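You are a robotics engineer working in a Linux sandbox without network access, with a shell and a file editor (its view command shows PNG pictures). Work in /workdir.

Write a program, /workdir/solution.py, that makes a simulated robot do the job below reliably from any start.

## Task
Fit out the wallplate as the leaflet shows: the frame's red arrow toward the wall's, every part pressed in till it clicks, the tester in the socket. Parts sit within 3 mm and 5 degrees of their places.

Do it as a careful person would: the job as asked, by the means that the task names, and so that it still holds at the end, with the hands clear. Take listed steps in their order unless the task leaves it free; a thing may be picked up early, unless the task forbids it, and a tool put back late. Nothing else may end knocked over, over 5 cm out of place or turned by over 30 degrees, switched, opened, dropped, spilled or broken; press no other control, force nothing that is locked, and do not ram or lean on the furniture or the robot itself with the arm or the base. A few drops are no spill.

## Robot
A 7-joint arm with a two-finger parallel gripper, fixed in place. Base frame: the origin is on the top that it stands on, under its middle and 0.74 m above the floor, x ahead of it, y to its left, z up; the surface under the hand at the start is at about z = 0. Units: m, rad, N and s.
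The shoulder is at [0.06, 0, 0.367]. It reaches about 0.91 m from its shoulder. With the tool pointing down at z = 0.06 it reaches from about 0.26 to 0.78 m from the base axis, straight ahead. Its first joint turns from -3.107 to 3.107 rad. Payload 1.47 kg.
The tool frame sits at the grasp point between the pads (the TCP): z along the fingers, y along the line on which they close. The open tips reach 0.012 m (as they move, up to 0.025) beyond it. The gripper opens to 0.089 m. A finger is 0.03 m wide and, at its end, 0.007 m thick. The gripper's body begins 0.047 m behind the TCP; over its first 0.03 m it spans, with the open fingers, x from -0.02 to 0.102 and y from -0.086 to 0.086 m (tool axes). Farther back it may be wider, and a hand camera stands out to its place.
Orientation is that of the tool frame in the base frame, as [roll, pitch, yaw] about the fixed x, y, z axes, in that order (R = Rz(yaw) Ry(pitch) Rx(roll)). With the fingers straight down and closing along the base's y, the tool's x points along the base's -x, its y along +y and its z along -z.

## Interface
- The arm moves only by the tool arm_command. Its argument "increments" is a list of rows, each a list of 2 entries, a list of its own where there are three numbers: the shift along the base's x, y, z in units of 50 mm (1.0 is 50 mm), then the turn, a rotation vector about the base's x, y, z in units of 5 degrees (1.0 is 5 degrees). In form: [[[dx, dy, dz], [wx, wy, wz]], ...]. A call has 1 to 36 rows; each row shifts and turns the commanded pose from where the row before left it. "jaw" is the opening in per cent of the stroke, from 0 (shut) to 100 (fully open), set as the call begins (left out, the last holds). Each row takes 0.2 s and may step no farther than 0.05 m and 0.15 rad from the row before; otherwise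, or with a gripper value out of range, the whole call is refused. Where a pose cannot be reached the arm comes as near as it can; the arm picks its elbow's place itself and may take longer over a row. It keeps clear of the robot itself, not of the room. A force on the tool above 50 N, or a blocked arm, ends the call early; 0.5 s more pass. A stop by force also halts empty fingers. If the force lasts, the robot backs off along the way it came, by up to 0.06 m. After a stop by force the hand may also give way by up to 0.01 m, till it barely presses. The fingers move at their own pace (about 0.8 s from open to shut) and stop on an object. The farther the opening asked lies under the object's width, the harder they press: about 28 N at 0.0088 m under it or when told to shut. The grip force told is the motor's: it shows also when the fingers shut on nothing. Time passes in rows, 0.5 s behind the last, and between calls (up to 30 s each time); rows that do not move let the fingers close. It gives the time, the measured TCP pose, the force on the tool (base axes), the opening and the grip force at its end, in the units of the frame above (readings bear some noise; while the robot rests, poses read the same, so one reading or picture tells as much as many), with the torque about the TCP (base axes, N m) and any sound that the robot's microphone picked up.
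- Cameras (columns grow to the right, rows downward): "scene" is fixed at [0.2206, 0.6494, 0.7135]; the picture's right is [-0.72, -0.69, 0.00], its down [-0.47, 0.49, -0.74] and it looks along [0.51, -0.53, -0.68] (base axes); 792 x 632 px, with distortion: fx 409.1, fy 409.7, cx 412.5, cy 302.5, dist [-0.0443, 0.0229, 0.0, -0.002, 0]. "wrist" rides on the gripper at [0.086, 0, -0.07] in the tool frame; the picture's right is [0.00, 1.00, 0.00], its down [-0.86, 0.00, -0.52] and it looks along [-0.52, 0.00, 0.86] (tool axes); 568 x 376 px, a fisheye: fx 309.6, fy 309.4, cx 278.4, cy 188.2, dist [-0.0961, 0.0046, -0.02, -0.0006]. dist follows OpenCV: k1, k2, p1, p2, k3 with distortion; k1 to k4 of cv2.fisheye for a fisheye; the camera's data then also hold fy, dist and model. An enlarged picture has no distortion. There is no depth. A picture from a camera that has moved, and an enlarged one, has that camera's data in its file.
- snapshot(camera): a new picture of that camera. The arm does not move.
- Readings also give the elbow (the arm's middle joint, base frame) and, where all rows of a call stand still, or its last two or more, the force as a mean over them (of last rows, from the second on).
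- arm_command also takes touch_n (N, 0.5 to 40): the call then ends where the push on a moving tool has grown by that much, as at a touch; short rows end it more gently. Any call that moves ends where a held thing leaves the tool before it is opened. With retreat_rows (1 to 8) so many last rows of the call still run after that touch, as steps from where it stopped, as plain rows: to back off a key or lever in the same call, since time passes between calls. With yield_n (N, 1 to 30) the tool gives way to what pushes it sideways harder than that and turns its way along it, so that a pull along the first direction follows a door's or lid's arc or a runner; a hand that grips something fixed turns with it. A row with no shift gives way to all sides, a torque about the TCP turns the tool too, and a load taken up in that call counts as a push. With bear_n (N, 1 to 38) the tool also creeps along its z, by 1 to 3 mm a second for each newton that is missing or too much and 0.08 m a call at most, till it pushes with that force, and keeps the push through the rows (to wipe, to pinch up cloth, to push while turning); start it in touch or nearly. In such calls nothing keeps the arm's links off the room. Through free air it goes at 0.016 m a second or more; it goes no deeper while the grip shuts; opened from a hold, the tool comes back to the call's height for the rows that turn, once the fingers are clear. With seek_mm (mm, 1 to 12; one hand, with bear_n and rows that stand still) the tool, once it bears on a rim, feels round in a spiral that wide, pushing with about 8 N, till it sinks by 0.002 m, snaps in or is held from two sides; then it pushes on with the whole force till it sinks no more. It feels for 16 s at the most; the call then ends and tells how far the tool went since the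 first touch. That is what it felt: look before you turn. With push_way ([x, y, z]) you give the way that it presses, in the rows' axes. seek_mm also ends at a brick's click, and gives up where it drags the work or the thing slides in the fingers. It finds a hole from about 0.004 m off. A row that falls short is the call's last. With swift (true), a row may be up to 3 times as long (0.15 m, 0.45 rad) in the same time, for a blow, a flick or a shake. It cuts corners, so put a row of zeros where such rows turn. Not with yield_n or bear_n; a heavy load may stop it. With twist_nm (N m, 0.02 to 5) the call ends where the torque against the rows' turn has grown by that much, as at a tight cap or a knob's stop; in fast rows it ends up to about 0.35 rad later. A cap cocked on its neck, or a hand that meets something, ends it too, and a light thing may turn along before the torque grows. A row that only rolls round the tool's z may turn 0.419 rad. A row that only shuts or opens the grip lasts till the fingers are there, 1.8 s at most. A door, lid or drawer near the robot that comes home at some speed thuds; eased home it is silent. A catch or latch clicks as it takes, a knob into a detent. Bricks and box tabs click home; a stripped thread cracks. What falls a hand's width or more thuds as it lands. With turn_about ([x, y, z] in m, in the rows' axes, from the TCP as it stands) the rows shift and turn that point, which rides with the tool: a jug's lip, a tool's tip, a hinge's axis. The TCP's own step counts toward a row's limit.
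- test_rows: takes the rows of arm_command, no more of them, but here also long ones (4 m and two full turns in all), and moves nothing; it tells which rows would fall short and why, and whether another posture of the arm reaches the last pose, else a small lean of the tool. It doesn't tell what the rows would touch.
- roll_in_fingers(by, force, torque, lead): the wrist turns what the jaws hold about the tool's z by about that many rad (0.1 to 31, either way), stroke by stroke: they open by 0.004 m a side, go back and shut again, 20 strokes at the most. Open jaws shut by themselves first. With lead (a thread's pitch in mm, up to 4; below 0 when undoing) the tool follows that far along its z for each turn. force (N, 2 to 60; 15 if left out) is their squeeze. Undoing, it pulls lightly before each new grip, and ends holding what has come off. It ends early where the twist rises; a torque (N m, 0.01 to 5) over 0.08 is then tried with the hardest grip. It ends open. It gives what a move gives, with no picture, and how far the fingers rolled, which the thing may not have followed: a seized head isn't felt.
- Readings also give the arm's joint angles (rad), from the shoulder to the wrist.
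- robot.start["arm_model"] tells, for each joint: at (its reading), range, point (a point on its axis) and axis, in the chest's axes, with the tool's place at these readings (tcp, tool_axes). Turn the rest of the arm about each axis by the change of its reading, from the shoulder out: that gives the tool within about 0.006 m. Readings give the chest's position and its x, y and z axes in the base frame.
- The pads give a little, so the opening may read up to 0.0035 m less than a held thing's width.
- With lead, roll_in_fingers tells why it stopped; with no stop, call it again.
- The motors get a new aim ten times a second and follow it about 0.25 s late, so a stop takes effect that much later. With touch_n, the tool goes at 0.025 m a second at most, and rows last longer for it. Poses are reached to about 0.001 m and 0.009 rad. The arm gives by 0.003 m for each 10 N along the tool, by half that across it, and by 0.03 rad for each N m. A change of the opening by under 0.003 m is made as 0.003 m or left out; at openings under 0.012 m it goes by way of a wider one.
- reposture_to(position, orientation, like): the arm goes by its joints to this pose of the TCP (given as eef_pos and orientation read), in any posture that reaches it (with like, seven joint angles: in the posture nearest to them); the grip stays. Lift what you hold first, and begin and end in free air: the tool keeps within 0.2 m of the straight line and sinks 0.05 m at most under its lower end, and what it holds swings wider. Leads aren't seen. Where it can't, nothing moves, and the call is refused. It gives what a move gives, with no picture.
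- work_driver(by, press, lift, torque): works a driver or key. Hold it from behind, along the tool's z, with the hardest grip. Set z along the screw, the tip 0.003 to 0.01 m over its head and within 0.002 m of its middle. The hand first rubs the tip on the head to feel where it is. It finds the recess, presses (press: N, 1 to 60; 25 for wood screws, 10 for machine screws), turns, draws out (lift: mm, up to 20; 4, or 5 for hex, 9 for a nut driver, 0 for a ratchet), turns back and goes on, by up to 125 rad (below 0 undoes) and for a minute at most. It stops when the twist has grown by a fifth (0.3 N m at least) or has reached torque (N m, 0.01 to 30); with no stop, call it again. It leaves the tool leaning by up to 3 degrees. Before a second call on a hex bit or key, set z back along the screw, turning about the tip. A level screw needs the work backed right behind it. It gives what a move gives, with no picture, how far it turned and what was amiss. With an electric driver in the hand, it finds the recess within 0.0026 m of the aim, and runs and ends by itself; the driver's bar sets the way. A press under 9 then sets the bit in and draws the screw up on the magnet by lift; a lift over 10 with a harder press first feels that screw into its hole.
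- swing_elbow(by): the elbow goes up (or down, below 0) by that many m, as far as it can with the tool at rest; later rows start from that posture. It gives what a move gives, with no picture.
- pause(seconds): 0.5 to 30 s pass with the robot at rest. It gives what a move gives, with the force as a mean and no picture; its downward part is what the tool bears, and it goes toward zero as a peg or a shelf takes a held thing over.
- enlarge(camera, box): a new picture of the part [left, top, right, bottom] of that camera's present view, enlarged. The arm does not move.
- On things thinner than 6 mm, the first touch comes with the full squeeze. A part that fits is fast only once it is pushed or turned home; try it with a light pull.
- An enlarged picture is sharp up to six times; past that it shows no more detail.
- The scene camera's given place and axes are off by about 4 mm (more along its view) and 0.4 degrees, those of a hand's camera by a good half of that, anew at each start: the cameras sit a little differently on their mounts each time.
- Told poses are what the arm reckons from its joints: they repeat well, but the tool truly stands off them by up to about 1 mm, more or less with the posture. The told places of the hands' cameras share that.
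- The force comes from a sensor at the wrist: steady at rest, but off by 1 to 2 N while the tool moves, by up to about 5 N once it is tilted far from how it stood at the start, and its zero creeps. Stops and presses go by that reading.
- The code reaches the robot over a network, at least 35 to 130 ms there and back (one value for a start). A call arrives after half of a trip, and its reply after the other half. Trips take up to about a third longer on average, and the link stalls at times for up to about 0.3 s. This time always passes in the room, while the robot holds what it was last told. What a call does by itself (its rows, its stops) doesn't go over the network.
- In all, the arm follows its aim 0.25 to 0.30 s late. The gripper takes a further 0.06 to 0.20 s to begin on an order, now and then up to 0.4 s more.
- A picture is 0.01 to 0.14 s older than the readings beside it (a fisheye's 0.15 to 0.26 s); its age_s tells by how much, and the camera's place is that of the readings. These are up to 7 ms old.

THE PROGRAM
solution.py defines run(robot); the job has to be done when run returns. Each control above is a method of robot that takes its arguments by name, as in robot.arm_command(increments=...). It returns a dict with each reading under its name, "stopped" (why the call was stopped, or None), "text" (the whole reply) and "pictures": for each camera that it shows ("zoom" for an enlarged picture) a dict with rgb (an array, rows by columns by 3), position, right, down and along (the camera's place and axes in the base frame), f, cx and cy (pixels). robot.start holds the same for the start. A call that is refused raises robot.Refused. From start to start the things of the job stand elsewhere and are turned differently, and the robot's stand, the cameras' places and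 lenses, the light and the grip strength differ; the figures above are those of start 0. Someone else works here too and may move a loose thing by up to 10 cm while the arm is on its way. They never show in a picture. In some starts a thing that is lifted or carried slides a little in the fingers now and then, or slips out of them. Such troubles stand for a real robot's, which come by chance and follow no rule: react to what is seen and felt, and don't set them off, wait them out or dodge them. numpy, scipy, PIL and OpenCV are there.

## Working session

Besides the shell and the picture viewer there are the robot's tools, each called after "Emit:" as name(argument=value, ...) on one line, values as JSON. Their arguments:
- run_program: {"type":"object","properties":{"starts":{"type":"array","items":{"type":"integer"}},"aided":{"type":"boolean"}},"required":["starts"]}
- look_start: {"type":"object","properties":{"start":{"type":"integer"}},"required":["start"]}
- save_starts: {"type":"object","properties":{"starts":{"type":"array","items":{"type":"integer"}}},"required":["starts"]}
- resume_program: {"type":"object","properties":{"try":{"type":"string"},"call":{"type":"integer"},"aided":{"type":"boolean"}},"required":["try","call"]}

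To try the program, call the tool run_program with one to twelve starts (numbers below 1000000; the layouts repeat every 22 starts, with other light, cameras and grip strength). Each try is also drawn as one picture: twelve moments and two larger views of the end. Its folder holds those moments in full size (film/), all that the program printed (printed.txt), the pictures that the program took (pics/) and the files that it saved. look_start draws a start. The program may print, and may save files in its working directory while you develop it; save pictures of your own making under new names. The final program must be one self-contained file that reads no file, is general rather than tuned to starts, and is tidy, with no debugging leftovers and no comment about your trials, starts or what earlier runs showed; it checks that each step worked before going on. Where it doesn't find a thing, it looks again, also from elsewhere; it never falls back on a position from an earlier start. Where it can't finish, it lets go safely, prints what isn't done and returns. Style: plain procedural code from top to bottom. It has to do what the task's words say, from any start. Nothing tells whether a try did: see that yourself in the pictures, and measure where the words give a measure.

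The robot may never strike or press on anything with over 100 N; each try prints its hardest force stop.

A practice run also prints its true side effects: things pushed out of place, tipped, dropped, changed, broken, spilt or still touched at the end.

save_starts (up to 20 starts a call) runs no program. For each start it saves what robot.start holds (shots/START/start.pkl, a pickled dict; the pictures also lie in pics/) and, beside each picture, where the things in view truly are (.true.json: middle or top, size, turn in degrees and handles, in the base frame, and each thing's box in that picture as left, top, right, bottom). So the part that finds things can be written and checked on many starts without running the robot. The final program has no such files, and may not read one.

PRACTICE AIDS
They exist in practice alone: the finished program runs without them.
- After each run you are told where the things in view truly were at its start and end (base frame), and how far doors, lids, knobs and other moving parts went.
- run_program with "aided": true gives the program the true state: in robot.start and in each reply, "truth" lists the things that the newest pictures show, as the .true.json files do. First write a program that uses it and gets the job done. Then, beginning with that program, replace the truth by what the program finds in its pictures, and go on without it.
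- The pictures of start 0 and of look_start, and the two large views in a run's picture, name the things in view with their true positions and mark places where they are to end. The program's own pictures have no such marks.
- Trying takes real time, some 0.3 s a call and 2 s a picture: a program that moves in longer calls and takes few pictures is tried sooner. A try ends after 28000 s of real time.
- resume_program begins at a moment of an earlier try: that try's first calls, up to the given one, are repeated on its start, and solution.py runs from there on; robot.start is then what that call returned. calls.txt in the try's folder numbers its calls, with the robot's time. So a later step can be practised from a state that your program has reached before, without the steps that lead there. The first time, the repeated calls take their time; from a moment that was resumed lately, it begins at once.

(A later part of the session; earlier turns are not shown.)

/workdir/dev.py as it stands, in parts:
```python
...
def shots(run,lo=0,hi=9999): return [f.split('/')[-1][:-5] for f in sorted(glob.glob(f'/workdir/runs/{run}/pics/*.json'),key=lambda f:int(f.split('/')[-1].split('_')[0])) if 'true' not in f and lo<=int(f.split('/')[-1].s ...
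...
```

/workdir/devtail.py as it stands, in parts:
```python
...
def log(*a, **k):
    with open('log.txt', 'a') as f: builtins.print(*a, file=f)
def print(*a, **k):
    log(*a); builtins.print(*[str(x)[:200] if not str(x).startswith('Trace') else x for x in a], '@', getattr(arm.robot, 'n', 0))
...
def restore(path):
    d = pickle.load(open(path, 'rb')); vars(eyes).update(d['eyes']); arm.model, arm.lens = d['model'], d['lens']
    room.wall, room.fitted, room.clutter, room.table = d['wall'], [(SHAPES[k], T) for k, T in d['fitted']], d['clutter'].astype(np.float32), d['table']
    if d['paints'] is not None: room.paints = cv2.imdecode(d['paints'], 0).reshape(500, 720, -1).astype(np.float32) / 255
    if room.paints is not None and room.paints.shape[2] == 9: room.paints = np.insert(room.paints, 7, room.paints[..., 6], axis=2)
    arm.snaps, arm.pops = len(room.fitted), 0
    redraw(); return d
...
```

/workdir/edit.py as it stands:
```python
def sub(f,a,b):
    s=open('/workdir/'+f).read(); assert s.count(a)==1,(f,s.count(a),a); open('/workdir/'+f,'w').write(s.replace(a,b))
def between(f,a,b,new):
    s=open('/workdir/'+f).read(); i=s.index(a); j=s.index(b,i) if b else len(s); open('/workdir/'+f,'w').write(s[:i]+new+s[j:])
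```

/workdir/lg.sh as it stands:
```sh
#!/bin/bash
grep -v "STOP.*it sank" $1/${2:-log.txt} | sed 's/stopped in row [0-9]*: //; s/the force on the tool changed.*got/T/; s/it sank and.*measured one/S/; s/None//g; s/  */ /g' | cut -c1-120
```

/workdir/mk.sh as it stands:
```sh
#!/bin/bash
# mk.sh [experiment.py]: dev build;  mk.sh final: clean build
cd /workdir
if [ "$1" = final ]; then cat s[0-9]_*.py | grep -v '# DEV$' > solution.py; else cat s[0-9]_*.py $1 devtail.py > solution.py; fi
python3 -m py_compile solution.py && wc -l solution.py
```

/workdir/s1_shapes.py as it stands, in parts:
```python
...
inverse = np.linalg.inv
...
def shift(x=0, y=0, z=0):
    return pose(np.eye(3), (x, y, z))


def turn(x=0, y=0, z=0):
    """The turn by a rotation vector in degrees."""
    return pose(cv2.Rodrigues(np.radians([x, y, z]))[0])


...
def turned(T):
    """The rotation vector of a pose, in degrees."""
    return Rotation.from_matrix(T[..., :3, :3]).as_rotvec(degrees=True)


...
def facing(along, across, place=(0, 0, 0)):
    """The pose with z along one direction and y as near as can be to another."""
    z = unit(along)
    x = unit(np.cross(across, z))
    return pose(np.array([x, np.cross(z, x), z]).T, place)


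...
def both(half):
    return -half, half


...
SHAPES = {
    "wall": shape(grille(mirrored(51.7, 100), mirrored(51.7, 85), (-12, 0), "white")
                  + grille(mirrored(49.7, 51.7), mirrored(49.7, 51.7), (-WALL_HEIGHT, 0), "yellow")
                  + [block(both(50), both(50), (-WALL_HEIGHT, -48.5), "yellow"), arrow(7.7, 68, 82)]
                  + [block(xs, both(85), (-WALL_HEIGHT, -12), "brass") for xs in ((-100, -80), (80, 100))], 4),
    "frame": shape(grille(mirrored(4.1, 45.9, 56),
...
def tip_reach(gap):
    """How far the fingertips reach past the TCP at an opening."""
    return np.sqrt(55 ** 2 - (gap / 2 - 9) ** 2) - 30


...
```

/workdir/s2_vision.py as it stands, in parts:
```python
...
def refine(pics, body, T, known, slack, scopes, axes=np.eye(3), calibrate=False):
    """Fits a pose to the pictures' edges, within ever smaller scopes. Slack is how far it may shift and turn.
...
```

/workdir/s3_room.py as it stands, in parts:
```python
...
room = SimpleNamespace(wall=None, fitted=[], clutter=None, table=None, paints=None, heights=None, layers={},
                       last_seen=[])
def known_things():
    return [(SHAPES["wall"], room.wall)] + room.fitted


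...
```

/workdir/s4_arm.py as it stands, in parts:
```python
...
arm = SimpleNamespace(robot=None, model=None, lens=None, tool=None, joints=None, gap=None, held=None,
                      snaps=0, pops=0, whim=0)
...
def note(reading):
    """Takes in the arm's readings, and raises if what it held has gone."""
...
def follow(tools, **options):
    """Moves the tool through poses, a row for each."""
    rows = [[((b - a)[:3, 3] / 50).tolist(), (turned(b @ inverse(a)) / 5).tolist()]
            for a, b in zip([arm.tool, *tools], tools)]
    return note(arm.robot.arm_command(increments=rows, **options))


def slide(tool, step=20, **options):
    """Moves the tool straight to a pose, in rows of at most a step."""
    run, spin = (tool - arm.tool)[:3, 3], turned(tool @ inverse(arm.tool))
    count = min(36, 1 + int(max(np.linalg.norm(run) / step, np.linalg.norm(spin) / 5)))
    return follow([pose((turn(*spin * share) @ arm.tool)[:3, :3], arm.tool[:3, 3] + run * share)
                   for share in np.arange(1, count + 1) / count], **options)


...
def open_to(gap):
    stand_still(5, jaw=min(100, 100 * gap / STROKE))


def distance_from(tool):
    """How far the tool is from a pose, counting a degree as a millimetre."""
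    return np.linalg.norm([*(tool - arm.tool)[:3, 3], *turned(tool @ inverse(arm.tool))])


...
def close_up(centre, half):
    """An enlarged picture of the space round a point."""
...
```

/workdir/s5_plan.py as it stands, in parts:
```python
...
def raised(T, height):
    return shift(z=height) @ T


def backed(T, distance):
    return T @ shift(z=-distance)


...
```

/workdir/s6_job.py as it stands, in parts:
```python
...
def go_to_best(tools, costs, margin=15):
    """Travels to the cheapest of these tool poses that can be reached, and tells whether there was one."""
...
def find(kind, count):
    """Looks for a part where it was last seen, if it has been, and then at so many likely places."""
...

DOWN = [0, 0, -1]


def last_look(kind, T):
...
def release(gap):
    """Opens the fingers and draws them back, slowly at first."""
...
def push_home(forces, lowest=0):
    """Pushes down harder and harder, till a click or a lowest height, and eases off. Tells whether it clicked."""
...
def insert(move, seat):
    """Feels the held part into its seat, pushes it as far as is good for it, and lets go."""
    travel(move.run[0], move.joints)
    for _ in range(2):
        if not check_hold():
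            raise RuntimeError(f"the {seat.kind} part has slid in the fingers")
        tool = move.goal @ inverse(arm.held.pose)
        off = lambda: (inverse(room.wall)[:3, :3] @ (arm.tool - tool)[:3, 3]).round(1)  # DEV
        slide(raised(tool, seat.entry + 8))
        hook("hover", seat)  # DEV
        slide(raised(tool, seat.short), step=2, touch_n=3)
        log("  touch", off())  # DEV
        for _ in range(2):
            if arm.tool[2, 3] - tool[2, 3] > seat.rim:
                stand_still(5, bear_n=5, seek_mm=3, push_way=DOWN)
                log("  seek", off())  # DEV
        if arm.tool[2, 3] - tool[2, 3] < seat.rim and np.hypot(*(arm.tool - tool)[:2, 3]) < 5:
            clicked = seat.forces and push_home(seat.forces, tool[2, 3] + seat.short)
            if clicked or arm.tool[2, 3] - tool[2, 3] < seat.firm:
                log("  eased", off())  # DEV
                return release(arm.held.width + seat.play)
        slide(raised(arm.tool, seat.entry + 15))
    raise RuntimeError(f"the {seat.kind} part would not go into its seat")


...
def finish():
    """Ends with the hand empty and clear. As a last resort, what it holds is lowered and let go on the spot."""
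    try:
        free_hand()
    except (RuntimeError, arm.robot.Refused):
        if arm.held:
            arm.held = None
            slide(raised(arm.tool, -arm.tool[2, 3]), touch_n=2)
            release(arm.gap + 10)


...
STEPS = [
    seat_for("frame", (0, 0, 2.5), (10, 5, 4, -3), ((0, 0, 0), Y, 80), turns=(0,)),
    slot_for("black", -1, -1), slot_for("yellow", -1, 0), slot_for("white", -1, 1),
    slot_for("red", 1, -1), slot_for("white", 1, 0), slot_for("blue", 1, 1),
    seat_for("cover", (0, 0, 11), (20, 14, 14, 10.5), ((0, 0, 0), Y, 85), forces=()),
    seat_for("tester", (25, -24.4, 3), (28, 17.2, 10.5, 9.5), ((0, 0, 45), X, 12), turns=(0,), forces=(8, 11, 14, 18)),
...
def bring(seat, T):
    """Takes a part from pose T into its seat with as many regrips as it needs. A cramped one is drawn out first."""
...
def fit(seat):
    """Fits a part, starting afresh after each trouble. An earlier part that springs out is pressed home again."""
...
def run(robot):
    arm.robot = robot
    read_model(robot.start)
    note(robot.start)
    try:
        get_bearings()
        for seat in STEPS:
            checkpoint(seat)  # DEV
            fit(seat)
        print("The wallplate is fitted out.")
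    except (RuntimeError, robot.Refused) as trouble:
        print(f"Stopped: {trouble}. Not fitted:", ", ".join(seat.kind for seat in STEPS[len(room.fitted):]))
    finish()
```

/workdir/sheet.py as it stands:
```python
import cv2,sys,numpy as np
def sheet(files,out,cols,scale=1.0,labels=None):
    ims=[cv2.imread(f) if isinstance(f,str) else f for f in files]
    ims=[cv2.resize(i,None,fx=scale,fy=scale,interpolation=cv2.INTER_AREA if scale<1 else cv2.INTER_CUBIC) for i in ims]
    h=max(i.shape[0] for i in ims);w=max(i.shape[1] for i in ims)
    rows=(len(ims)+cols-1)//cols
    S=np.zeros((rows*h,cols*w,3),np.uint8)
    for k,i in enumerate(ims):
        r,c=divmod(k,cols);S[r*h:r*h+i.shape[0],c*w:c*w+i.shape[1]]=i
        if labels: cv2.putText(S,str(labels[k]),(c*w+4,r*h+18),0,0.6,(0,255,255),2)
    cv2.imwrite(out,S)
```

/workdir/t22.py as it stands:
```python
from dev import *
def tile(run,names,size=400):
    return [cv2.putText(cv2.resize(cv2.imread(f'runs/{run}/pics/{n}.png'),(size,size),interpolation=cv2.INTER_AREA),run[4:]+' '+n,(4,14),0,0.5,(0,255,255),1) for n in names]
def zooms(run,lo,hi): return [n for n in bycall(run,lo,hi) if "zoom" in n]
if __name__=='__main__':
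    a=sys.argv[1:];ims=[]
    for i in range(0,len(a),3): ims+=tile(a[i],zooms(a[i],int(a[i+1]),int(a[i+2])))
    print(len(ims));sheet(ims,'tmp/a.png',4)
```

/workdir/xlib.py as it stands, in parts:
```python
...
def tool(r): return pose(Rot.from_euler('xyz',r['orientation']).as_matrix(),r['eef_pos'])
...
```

```bash
cd /workdir && grep "STEP 7" runs/027_start93/log.txt && cat > x13.py <<'E'


def experiment(robot):
    import os
    restore('/workdir/runs/027_start93/state7.pkl'); note(robot.pause(seconds=0.5))
    seat = STEPS[7]
    k = int(open('/workdir/tmp/count').read()); open('/workdir/tmp/count', 'w').write(str(k + 1))
    a = (180, 90, 0, 270, 135, 315, 45, 225)[k % 8]
    real = globals()['insert']
    def off(move, seat):
        move.goal = shift(*(room.wall @ turn(z=a))[:3, 0] * 1.8) @ move.goal
        real(move, seat)
    globals()['insert'] = off
    bring(seat, find('cover', 6))
    place, line, gap = seat.press
    open_to(gap)
    tools = np.array([backed(room.wall @ seat.pose @ facing(-Z, sign * line, place), tip_reach(gap) + 35) for sign in both(1)])
    go_to_best(tools, (0, 0), margin=2.5)
    level = arm.tool[2, 3] - 35
    slide(raised(arm.tool, -37), step=2, touch_n=3)
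    where = lambda: ((inverse(room.wall) @ arm.tool)[:2, 3].round(1).tolist(), round(float(arm.tool[2, 3] - level), 1))
    out = [a, 'down', where()]
    for _ in range(3):
        if arm.tool[2, 3] - level > 4:
            spiral = [shift(*turn(z=60 * k)[:3, 0] * min(1 + k / 6, 3, 24 - k)) @ arm.tool for k in range(25)]
            r = follow(spiral, bear_n=4, push_way=DOWN, touch_n=15)
            out += ['rub', where(), str(r['stopped'])[:30], np.round(r['contact_force']).tolist()]
        if push_home([20]):
            out += ['CLICK']; break
        out += ['push', where()]
    builtins.print(*out)
    release(gap)
E
echo 0 > tmp/count; ./mk.sh x13.py
```

```text
STEP 7 cover call 661 t 1002 cpu 68
1851 solution.py
```

Emit:
resume_program(try="027_start93", call=661)

```text
start 93: the program ran to its end; ended at 1093 s after 49 calls; force stops 0; side effects: none; picture: runs/028_start93/film.png
truly, at the start (base frame, m): grey support frame middle [0.694, 0.255, 0.006], turned -54.0 degrees; white switch module middle [0.6, 0.37, 0.011], turned 167.0 degrees; white switch module middle [0.419, 0.237, 0.011], turned -13.0 degrees; blue dimmer module middle [0.192, 0.18, 0.012], turned -5.0 degrees; yellow bell push module middle [0.519, 0.255, 0.011], turned 141.0 degrees; black aerial module middle [0.483, 0.432, 0.012], turned -166.0 degrees; red socket module middle [0.557, 0.496, 0.011], turned -83.0 degrees; white cover plate middle [0.387, -0.107, 0.006], turned -41.0 degrees; white dimmer knob middle [0.607, 0.015, 0.008], turned 97.0 degrees; orange socket tester middle [0.314, -0.018, 0.011], turned -16.0 degrees; leaflet middle [0.668, -0.14, 0.133], turned -135.0 degrees
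truly, at the end (base frame, m): grey support frame middle [0.495, 0.113, 0.049], turned -135.0 degrees; white switch module middle [0.53, 0.114, 0.048], turned 46.0 degrees; white switch module middle [0.477, 0.096, 0.048], turned 45.0 degrees; blue dimmer module middle [0.494, 0.078, 0.054], turned 45.0 degrees; yellow bell push module middle [0.513, 0.131, 0.049], turned 45.0 degrees; black aerial module middle [0.495, 0.148, 0.053], turned 45.0 degrees; red socket module middle [0.46, 0.113, 0.048], turned -135.0 degrees; white cover plate middle [0.503, 0.117, 0.065], turned 45.0 degrees; white dimmer knob middle [0.607, 0.015, 0.008], turned 97.0 degrees; orange socket tester middle [0.314, -0.018, 0.011], turned -16.0 degrees; leaflet middle [0.668, -0.14, 0.133], turned -135.0 degrees; pressure gauge middle [0.202, -0.187, 0.023], turned -135.0 degrees
180 down ([-0.2, 0.3], 7.1) rub ([-1.4, 1.5], 7.7) None [0.0, -0.0, 6.0] push ([0.0, 0.1], 8.1) rub ([-0.0, 2.0], 8.0) None [-2.0, -2.0, 8.0] push ([-0.9, 1.3], 7.3) rub ([-1.2, 2.0], 7.2) None [0.0, -1.0, 2.0] push ([-3.0, 2.4], 7.9)
END call 49 t 1093 cpu 4 @ 49
```

```bash
cd /workdir && cat tmp/count; python3 - <<'E'
s=open('x13.py').read()
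i=s.index("    slide(raised(arm.tool, -37)")
s=s[:i]+'''    def seen():
        T = room.wall @ seat.pose
        pics = [close_up(T[:3, 3], 100)]
        fits = [refine(pics, SHAPES['cover'], shift(z=h) @ T, known_things(), (3, 3, 0.1, 0.5, 0.5, 2), (4, 3, 2, 1.5, 1, 0.6)) for h in (2, 6)]
        S, q = max(fits, key=lambda f: f[1]); S = inverse(T) @ S
        return S[:3, 3].round(1).tolist(), round(float((turned(S)[2] + 90) % 180 - 90), 1), round(float(q), 2)
    out = [a, 'seen', seen()]
    slide(raised(arm.tool, -37), step=2, touch_n=3)
    where = lambda: ((inverse(room.wall) @ arm.tool)[:2, 3].round(1).tolist(), round(float(arm.tool[2, 3] - level), 1))
    out += ['down', where(), seen()]
    for _ in range(2):
        if arm.tool[2, 3] - level > 4:
            spiral = [shift(*turn(z=36 * k)[:3, 0] * min(1 + k / 10, 4, 35 - k)) @ arm.tool for k in range(36)]
            r = follow(spiral, bear_n=4, push_way=DOWN, touch_n=15)
            out += ['\\nrub', where(), str(r['stopped'])[:30], np.round(r['contact_force']).tolist(), seen()]
        if push_home([20]):
            out += ['CLICK']; break
        out += ['push', where(), seen()]
    builtins.print(*out)
    release(gap)
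'''
open('x13.py','w').write(s)
E
echo 0 > tmp/count; ./mk.sh x13.py
```

```text
11858 solution.py
```

Emit:
resume_program(try="027_start93", call=661)

```text
start 93: the program ran to its end; ended at 1090 s after 55 calls; force stops 0; side effects: none; picture: runs/029_start93/film.png
truly, at the start (base frame, m): grey support frame middle [0.694, 0.255, 0.006], turned -54.0 degrees; white switch module middle [0.6, 0.37, 0.011], turned 167.0 degrees; white switch module middle [0.419, 0.237, 0.011], turned -13.0 degrees; blue dimmer module middle [0.192, 0.18, 0.012], turned -5.0 degrees; yellow bell push module middle [0.519, 0.255, 0.011], turned 141.0 degrees; black aerial module middle [0.483, 0.432, 0.012], turned -166.0 degrees; red socket module middle [0.557, 0.496, 0.011], turned -83.0 degrees; white cover plate middle [0.387, -0.107, 0.006], turned -41.0 degrees; white dimmer knob middle [0.607, 0.015, 0.008], turned 97.0 degrees; orange socket tester middle [0.314, -0.018, 0.011], turned -16.0 degrees; leaflet middle [0.668, -0.14, 0.133], turned -135.0 degrees
truly, at the end (base frame, m): grey support frame middle [0.495, 0.113, 0.049], turned -135.0 degrees; white switch module middle [0.53, 0.114, 0.048], turned 46.0 degrees; white switch module middle [0.477, 0.096, 0.048], turned 45.0 degrees; blue dimmer module middle [0.494, 0.078, 0.054], turned 45.0 degrees; yellow bell push module middle [0.513, 0.131, 0.049], turned 45.0 degrees; black aerial module middle [0.495, 0.148, 0.053], turned 45.0 degrees; red socket module middle [0.46, 0.113, 0.048], turned -135.0 degrees; white cover plate middle [0.495, 0.113, 0.058], turned 45.0 degrees; white dimmer knob middle [0.607, 0.015, 0.008], turned 97.0 degrees; orange socket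 tester middle [0.314, -0.018, 0.011], turned -16.0 degrees; leaflet middle [0.668, -0.14, 0.133], turned -135.0 degrees; pressure gauge middle [0.202, -0.187, 0.023], turned -135.0 degrees
180 seen ([-0.1, 1.2, 2.1], -1.5, 0.6) down ([-0.2, -0.1], 6.7) ([-0.3, -0.2, 6.1], -0.2, 0.47) 
rub ([1.8, 2.0], 6.5) stopped in row 31: the force o [2.0, 0.0, 1.0] ([-0.2, -2.2, 2.1], 0.3, 0.6) push ([2.1, 3.1], 7.8) ([0.2, -1.4, 2.1], 0.9, 0.61) 
rub ([-0.0, 2.1], 1.2) None [1.0, 1.0, 5.0] ([-1.3, 1.1, 2.0], 0.3, 0.5) CLICK
END call 55 t 1090 cpu 4 @ 55
```

```bash
cd /workdir && python3 - <<'E'
from dev import *
from t22 import tile
n=[x for x in shots('029_start93') if 'zoom' in x][-5:];print(n)
ims=[cv2.resize(cv2.imread(f'runs/029_start93/pics/{x}.png')[100:440,110:450],(510,510),interpolation=cv2.INTER_CUBIC) for x in (n[0],n[2],n[4])]
cv2.imwrite('tmp/a.png',np.hstack(ims))
E
```

```text
['757_zoom', '761_zoom', '764_zoom', '768_zoom', '771_zoom']
```

View /workdir/tmp/a.png

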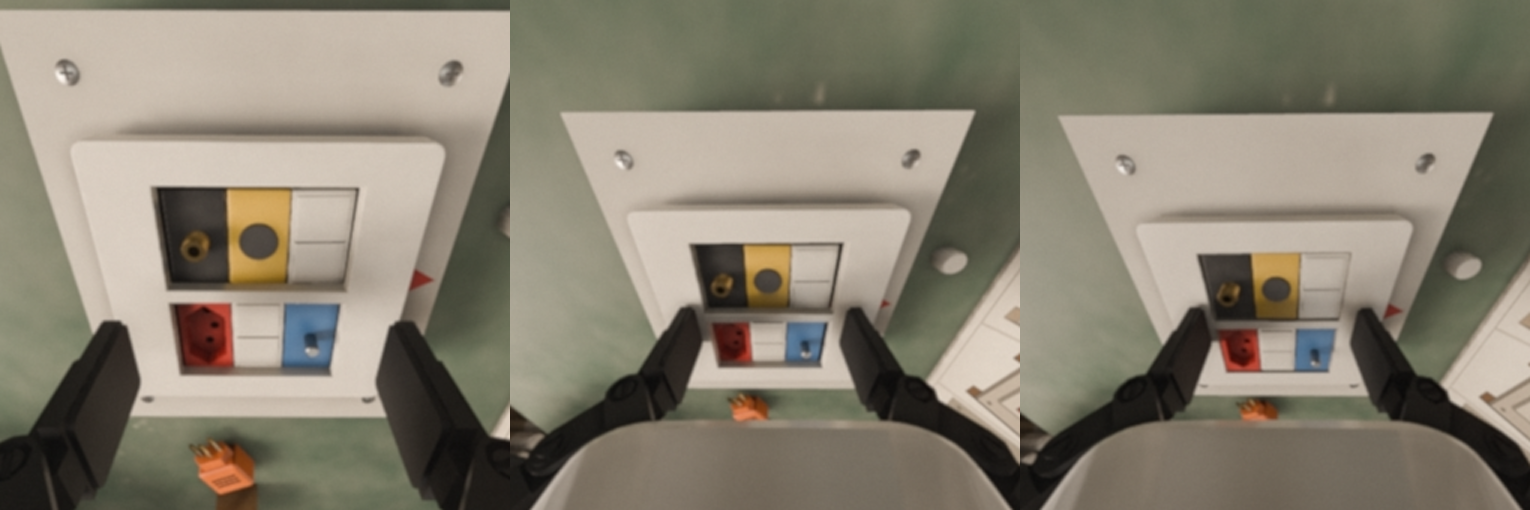

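```bash
cd /workdir && sed -i "s/'seen', seen()//; s/, seen()\]/]/g; s/for _ in range(2):/for _ in range(3):/; s/np.round(r\['contact_force'\]).tolist()//" x13.py && ./mk.sh x13.py && cat tmp/count
```

```text
1858 solution.py
1
```

Emit:
resume_program(try="027_start93", call=661)

```text
start 93: the program ran to its end; ended at 1072 s after 43 calls; force stops 0; side effects: none; picture: runs/030_start93/film.png
truly, at the start (base frame, m): grey support frame middle [0.694, 0.255, 0.006], turned -54.0 degrees; white switch module middle [0.6, 0.37, 0.011], turned 167.0 degrees; white switch module middle [0.419, 0.237, 0.011], turned -13.0 degrees; blue dimmer module middle [0.192, 0.18, 0.012], turned -5.0 degrees; yellow bell push module middle [0.519, 0.255, 0.011], turned 141.0 degrees; black aerial module middle [0.483, 0.432, 0.012], turned -166.0 degrees; red socket module middle [0.557, 0.496, 0.011], turned -83.0 degrees; white cover plate middle [0.387, -0.107, 0.006], turned -41.0 degrees; white dimmer knob middle [0.607, 0.015, 0.008], turned 97.0 degrees; orange socket tester middle [0.314, -0.018, 0.011], turned -16.0 degrees; leaflet middle [0.668, -0.14, 0.133], turned -135.0 degrees
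truly, at the end (base frame, m): grey support frame middle [0.495, 0.113, 0.049], turned -135.0 degrees; white switch module middle [0.53, 0.114, 0.048], turned 46.0 degrees; white switch module middle [0.477, 0.096, 0.048], turned 45.0 degrees; blue dimmer module middle [0.494, 0.078, 0.054], turned 45.0 degrees; yellow bell push module middle [0.513, 0.131, 0.049], turned 45.0 degrees; black aerial module middle [0.495, 0.148, 0.053], turned 45.0 degrees; red socket module middle [0.46, 0.113, 0.048], turned -135.0 degrees; white cover plate middle [0.495, 0.113, 0.058], turned 45.0 degrees; white dimmer knob middle [0.607, 0.015, 0.008], turned 97.0 degrees; orange socket tester middle [0.314, -0.018, 0.011], turned -16.0 degrees; leaflet middle [0.668, -0.14, 0.133], turned -135.0 degrees; pressure gauge middle [0.202, -0.187, 0.023], turned -135.0 degrees
90 down ([-0.0, 0.3], 7.1) 
rub ([-0.3, 0.3], 2.2) None CLICK
END call 43 t 1072 cpu 3 @ 43
```

Emit:
resume_program(try="027_start93", call=661)

```text
start 93: the program ran to its end; ended at 1070 s after 43 calls; force stops 0; side effects: none; picture: runs/031_start93/film.png
truly, at the start (base frame, m): grey support frame middle [0.694, 0.255, 0.006], turned -54.0 degrees; white switch module middle [0.6, 0.37, 0.011], turned 167.0 degrees; white switch module middle [0.419, 0.237, 0.011], turned -13.0 degrees; blue dimmer module middle [0.192, 0.18, 0.012], turned -5.0 degrees; yellow bell push module middle [0.519, 0.255, 0.011], turned 141.0 degrees; black aerial module middle [0.483, 0.432, 0.012], turned -166.0 degrees; red socket module middle [0.557, 0.496, 0.011], turned -83.0 degrees; white cover plate middle [0.387, -0.107, 0.006], turned -41.0 degrees; white dimmer knob middle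 [0.607, 0.015, 0.008], turned 97.0 degrees; orange socket tester middle [0.314, -0.018, 0.011], turned -16.0 degrees; leaflet middle [0.668, -0.14, 0.133], turned -135.0 degrees
truly, at the end (base frame, m): grey support frame middle [0.495, 0.113, 0.049], turned -135.0 degrees; white switch module middle [0.53, 0.114, 0.048], turned 46.0 degrees; white switch module middle [0.477, 0.096, 0.048], turned 45.0 degrees; blue dimmer module middle [0.494, 0.078, 0.054], turned 45.0 degrees; yellow bell push module middle [0.513, 0.131, 0.049], turned 45.0 degrees; black aerial module middle [0.495, 0.148, 0.053], turned 45.0 degrees; red socket module middle [0.46, 0.113, 0.048], turned -135.0 degrees; white cover plate middle [0.495, 0.113, 0.058], turned 46.0 degrees; white dimmer knob middle [0.607, 0.015, 0.008], turned 97.0 degrees; orange socket tester middle [0.314, -0.018, 0.011], turned -16.0 degrees; leaflet middle [0.668, -0.14, 0.133], turned -135.0 degrees; pressure gauge middle [0.202, -0.187, 0.023], turned -135.0 degrees
0 down ([0.2, -0.2], 7.4) 
rub ([-0.6, 3.0], 2.6) stopped in row 32: the force o CLICK
END call 43 t 1070 cpu 3 @ 43
```

Emit:
resume_program(try="027_start93", call=661)

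```text
start 93: the program ran to its end; ended at 1089 s after 49 calls; force stops 0; side effects: none; picture: runs/032_start93/film.png
truly, at the start (base frame, m): grey support frame middle [0.694, 0.255, 0.006], turned -54.0 degrees; white switch module middle [0.6, 0.37, 0.011], turned 167.0 degrees; white switch module middle [0.419, 0.237, 0.011], turned -13.0 degrees; blue dimmer module middle [0.192, 0.18, 0.012], turned -5.0 degrees; yellow bell push module middle [0.519, 0.255, 0.011], turned 141.0 degrees; black aerial module middle [0.483, 0.432, 0.012], turned -166.0 degrees; red socket module middle [0.557, 0.496, 0.011], turned -83.0 degrees; white cover plate middle [0.387, -0.107, 0.006], turned -41.0 degrees; white dimmer knob middle [0.607, 0.015, 0.008], turned 97.0 degrees; orange socket tester middle [0.314, -0.018, 0.011], turned -16.0 degrees; leaflet middle [0.668, -0.14, 0.133], turned -135.0 degrees
truly, at the end (base frame, m): grey support frame middle [0.495, 0.113, 0.049], turned -135.0 degrees; white switch module middle [0.53, 0.114, 0.048], turned 46.0 degrees; white switch module middle [0.477, 0.096, 0.048], turned 45.0 degrees; blue dimmer module middle [0.494, 0.078, 0.054], turned 45.0 degrees; yellow bell push module middle [0.513, 0.131, 0.049], turned 45.0 degrees; black aerial module middle [0.495, 0.148, 0.053], turned 45.0 degrees; red socket module middle [0.46, 0.113, 0.048], turned -135.0 degrees; white cover plate middle [0.492, 0.117, 0.062], turned 45.0 degrees; white dimmer knob middle [0.607, 0.015, 0.008], turned 97.0 degrees; orange socket tester middle [0.314, -0.018, 0.011], turned -16.0 degrees; leaflet middle [0.668, -0.14, 0.133], turned -135.0 degrees; pressure gauge middle [0.202, -0.187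, 0.023], turned -135.0 degrees
270 down ([0.1, -0.0], 6.8) 
rub ([-1.7, 0.3], 5.9) None push ([-1.2, 0.1], 3.8) push ([-1.3, 0.1], 4.4) 
rub ([-2.8, -1.3], 3.2) None push ([-1.6, -1.1], 4.1)
END call 49 t 1089 cpu 3 @ 49
```

Emit:
resume_program(try="027_start93", call=661)

```text
start 93: the program ran to its end; ended at 1071 s after 43 calls; force stops 0; side effects: none; picture: runs/033_start93/film.png
truly, at the start (base frame, m): grey support frame middle [0.694, 0.255, 0.006], turned -54.0 degrees; white switch module middle [0.6, 0.37, 0.011], turned 167.0 degrees; white switch module middle [0.419, 0.237, 0.011], turned -13.0 degrees; blue dimmer module middle [0.192, 0.18, 0.012], turned -5.0 degrees; yellow bell push module middle [0.519, 0.255, 0.011], turned 141.0 degrees; black aerial module middle [0.483, 0.432, 0.012], turned -166.0 degrees; red socket module middle [0.557, 0.496, 0.011], turned -83.0 degrees; white cover plate middle [0.387, -0.107, 0.006], turned -41.0 degrees; white dimmer knob middle [0.607, 0.015, 0.008], turned 97.0 degrees; orange socket tester middle [0.314, -0.018, 0.011], turned -16.0 degrees; leaflet middle [0.668, -0.14, 0.133], turned -135.0 degrees
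truly, at the end (base frame, m): grey support frame middle [0.495, 0.113, 0.049], turned -135.0 degrees; white switch module middle [0.53, 0.114, 0.048], turned 46.0 degrees; white switch module middle [0.477, 0.096, 0.048], turned 45.0 degrees; blue dimmer module middle [0.494, 0.078, 0.054], turned 45.0 degrees; yellow bell push module middle [0.513, 0.131, 0.049], turned 45.0 degrees; black aerial module middle [0.495, 0.148, 0.053], turned 45.0 degrees; red socket module middle [0.46, 0.113, 0.048], turned -135.0 degrees; white cover plate middle [0.495, 0.113, 0.058], turned 46.0 degrees; white dimmer knob middle [0.607, 0.015, 0.008], turned 97.0 degrees; orange socket tester middle [0.314, -0.018, 0.011], turned -16.0 degrees; leaflet middle [0.668, -0.14, 0.133], turned -135.0 degrees; pressure gauge middle [0.202, -0.187, 0.023], turned -135.0 degrees
135 down ([0.6, 0.1], 7.4) 
rub ([-1.5, 0.1], 2.3) None CLICK
END call 43 t 1071 cpu 3 @ 43
```

```bash
cd /workdir && python3 - <<'E'
from edit import *
sub('s6_job.py','''        spiral = [shift(*turn(z=60 * k)[:3, 0] * min(1 + k / 6, 3, 24 - k)) @ arm.tool for k in range(25)]
        follow(spiral, bear_n=4, push_way=DOWN)
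        push_home([20, 30, 38])
''','''        for forces in ([20], [20, 30]):
            spiral = [shift(*turn(z=36 * k)[:3, 0] * min(1 + k / 10, 4, 35 - k)) @ arm.tool for k in range(36)]
            follow(spiral, bear_n=4, touch_n=15, push_way=DOWN)
            if push_home(forces):
                break
''')
sub('s6_job.py','''        slide(raised(tool, seat.short), step=2, touch_n=3)
        log("  touch", off())  # DEV
''','''        for _ in range(1 if seat.forces else 4):
            if distance_from(raised(tool, seat.short)) > 0.5:
                slide(raised(tool, seat.short), step=2, touch_n=3)
                log("  touch", off(), turned(tool @ inverse(arm.tool)).round(1))  # DEV
''')
sub('s6_job.py','''    """Feels the held part into its seat, pushes it as far as is good for it, and lets go."""
''','''    """Feels the held part into its seat, pushes it as far as is good for it, and lets go.

    A part that the fingers cannot take down into its seat is aimed over it several times, and let go there.
    """
''')
E
cat > x14.py <<'E'


def experiment(robot):
    restore('/workdir/runs/027_start93/state7.pkl'); note(robot.pause(seconds=0.5))
    fit(STEPS[7])
E
./mk.sh x14.py
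```

```text
1831 solution.py
```

Emit:
resume_program(try="027_start93", call=661)

```text
start 93: the program ran to its end; ended at 1067 s after 45 calls; force stops 0; side effects: none; picture: runs/034_start93/film.png
truly, at the start (base frame, m): grey support frame middle [0.694, 0.255, 0.006], turned -54.0 degrees; white switch module middle [0.6, 0.37, 0.011], turned 167.0 degrees; white switch module middle [0.419, 0.237, 0.011], turned -13.0 degrees; blue dimmer module middle [0.192, 0.18, 0.012], turned -5.0 degrees; yellow bell push module middle [0.519, 0.255, 0.011], turned 141.0 degrees; black aerial module middle [0.483, 0.432, 0.012], turned -166.0 degrees; red socket module middle [0.557, 0.496, 0.011], turned -83.0 degrees; white cover plate middle [0.387, -0.107, 0.006], turned -41.0 degrees; white dimmer knob middle [0.607, 0.015, 0.008], turned 97.0 degrees; orange socket tester middle [0.314, -0.018, 0.011], turned -16.0 degrees; leaflet middle [0.668, -0.14, 0.133], turned -135.0 degrees
truly, at the end (base frame, m): grey support frame middle [0.495, 0.113, 0.049], turned -135.0 degrees; white switch module middle [0.53, 0.114, 0.048], turned 46.0 degrees; white switch module middle [0.477, 0.096, 0.048], turned 45.0 degrees; blue dimmer module middle [0.494, 0.078, 0.054], turned 45.0 degrees; yellow bell push module middle [0.513, 0.131, 0.049], turned 45.0 degrees; black aerial module middle [0.495, 0.148, 0.053], turned 45.0 degrees; red socket module middle [0.46, 0.113, 0.048], turned -135.0 degrees; white cover plate middle [0.495, 0.113, 0.058], turned 45.0 degrees; white dimmer knob middle [0.607, 0.015, 0.008], turned 97.0 degrees; orange socket tester middle [0.314, -0.018, 0.011], turned -16.0 degrees; leaflet middle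 [0.668, -0.14, 0.133], turned -135.0 degrees; pressure gauge middle [0.202, -0.187, 0.023], turned -135.0 degrees
END call 45 t 1067 cpu 5 @ 45
```

```bash
cd /workdir && ./lg.sh runs/034_start93 | head -30
```

```text
 identify cover cover 0.82 [ 387.2 -107. 11. ] [ 0. 0. 139.] 1
 cost 1.5
 move True 1.5 lean 0 0 gap 22.2 [495. 113. 64.]
 last 0.83 [-0.2 -0.6 0. ]
 picked 6.0 of 6.2 [-0.1 -0.1 0. ] bias [ 0.2 -0.4 0.1] [ 0.3 -0.3 -0.1] 0.6
 hold 0.77 [ 1.2 -0.2 0.6] [-0.4 0.1 0.1]
 touch [ 0.1 -0.7 10.2] [ 0. -0. 0.1]
 touch [-0.4 0.4 10.2] [ 0. -0. 0.1]
 touch [ 0.1 -0.4 11. ] [ 0. -0. -0.4]
 touch [-0.2 0.6 9.4] [ 0. -0. 0.2]
 eased [-0.2 0.6 9.4]
 down 1.9
 push 20 [-0.4 2.5 24.4] 1
 STOP 42 arm_command the held thing left the tool; the commanded pose is now the measured one
END call 45 t 1067 cpu 5
```

```bash
cd /workdir && python3 - <<'E'
from edit import *
between('s6_job.py','        for _ in range(1 if seat.forces else 4):','        for _ in range(2):\n            if arm.tool[2, 3] - tool[2, 3] > seat.rim','''        for _ in range(1 if seat.forces else 5):
            slide(raised(tool, seat.short), step=2, touch_n=3)
            log("  touch", off())  # DEV
            if np.hypot(*(arm.tool - tool)[:2, 3]) < 0.5:
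                break
''')
sub('s6_job.py','is aimed over it several times, and let go there.','is aimed closely over it, and let go there.')
sub('s6_job.py','DOWN = [0, 0, -1]\n','DOWN = [0, 0, -1]\nTROUBLES = (RuntimeError, ValueError, cv2.error)\n')
s=open('s6_job.py').read()
s=s.replace('except (RuntimeError, arm.robot.Refused)','except (*TROUBLES, arm.robot.Refused)').replace('except (RuntimeError, robot.Refused)','except (*TROUBLES, robot.Refused)')
open('s6_job.py','w').write(s)
E
grep -n "except" s6_job.py; ls runs | head -8; ls runs/001*/pics runs/002*/pics | head -30
```

```text
399:    except (*TROUBLES, arm.robot.Refused):
518:        except (*TROUBLES, arm.robot.Refused) as trouble:
535:        except (*TROUBLES, arm.robot.Refused) as trouble:
550:    except (*TROUBLES, robot.Refused) as trouble:
002_start1
004_start0
005_start10
005_start11
005_start12
005_start13
005_start14
005_start16
runs/002_start1/pics:
000_scene.json
000_scene.png
000_wrist.json
000_wrist.pngls: cannot access 'runs/001*/pics': No such file or directory
```

```bash
cd /workdir && ls runs/005_start10/pics runs/005_start10 runs/004_start0/pics | tr '\n' ' ' | cut -c1-700; echo; ls tmp | tr '\n' ' ' | cut -c1-500
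```

```text
runs/004_start0/pics: 000_scene.json 000_scene.png 000_wrist.json 000_wrist.png 001_zoom.json 001_zoom.png 002_zoom.json 002_zoom.png 003_zoom.json 003_zoom.png 004_zoom.json 004_zoom.png 005_zoom.json 005_zoom.png 006_zoom.json 006_zoom.png 007_zoom.json 007_zoom.png 008_zoom.json 008_zoom.png 009_zoom.json 009_zoom.png 010_zoom.json 010_zoom.png 011_zoom.json 011_zoom.png 012_zoom.json 012_zoom.png  runs/005_start10: calls.txt film film.png pics printed.txt solution.py  runs/005_start10/pics: 000_scene.json 000_scene.png 000_wrist.json 000_wrist.png 002_scene.json 002_scene.png 003_zoom.json 003_zoom.png 

a.png b.png c.png count d.png e.png maps.pkl o1.txt o2.txt red.png res.pkl res2.pkl s0.png s1.png s2.png s3.png s6_old.py t2b.txt 
```

View /workdir/runs/005_start10/pics/003_zoom.png

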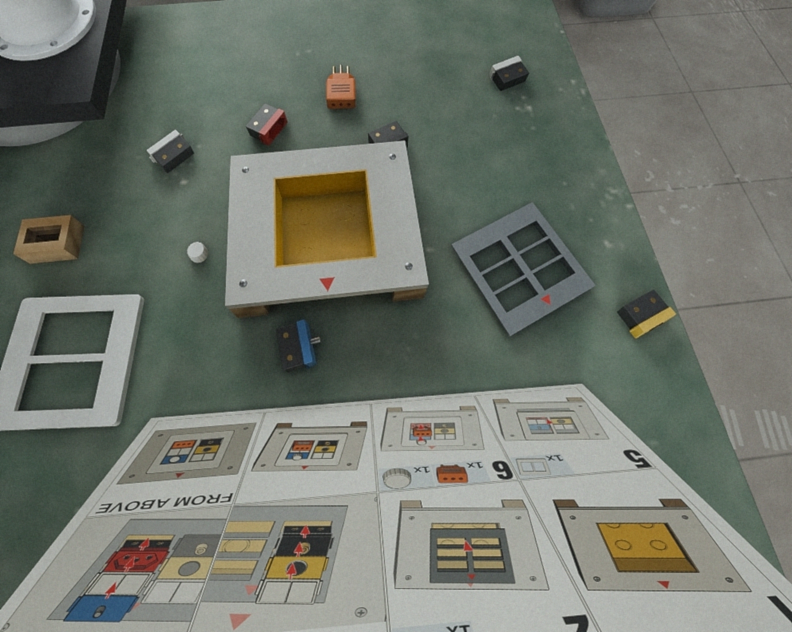

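```bash
cd /workdir && ./mk.sh final && awk 'length>120{print FILENAME": "FNR}' solution.py; grep -n -E "DEV|[^.]log\(|hook|checkpoint|open\(" solution.py; python3 - <<'E'
import ast,re
src=open('/workdir/solution.py').read();t=ast.parse(src)
names=[n.name for n in t.body if isinstance(n,ast.FunctionDef)]+[x.id for n in t.body if isinstance(n,ast.Assign) for g in n.targets for x in ast.walk(g) if isinstance(x,ast.Name)]
print('unused:',[n for n in names if len(re.findall(r'\b'+n+r'\b',src))<2], 'dups:',[n for n in set(names) if names.count(n)>1])
import builtins,symtable
def walk(s):
    for c in s.get_children(): yield c; yield from walk(c)
top=symtable.symtable(src,'s','exec');g={s.get_name() for s in top.get_symbols() if s.is_assigned() or s.is_imported() or s.is_namespace()}
print('undefined:',{s.get_name() for c in walk(top) for s in c.get_symbols() if s.is_global() and s.get_name() not in g and not hasattr(builtins,s.get_name())})
E
mkdir -p bak35 && cp s*_*.py solution.py bak35/
```

```text
1759 solution.py
unused: [] dups: ['GRID']
undefined: set()
```

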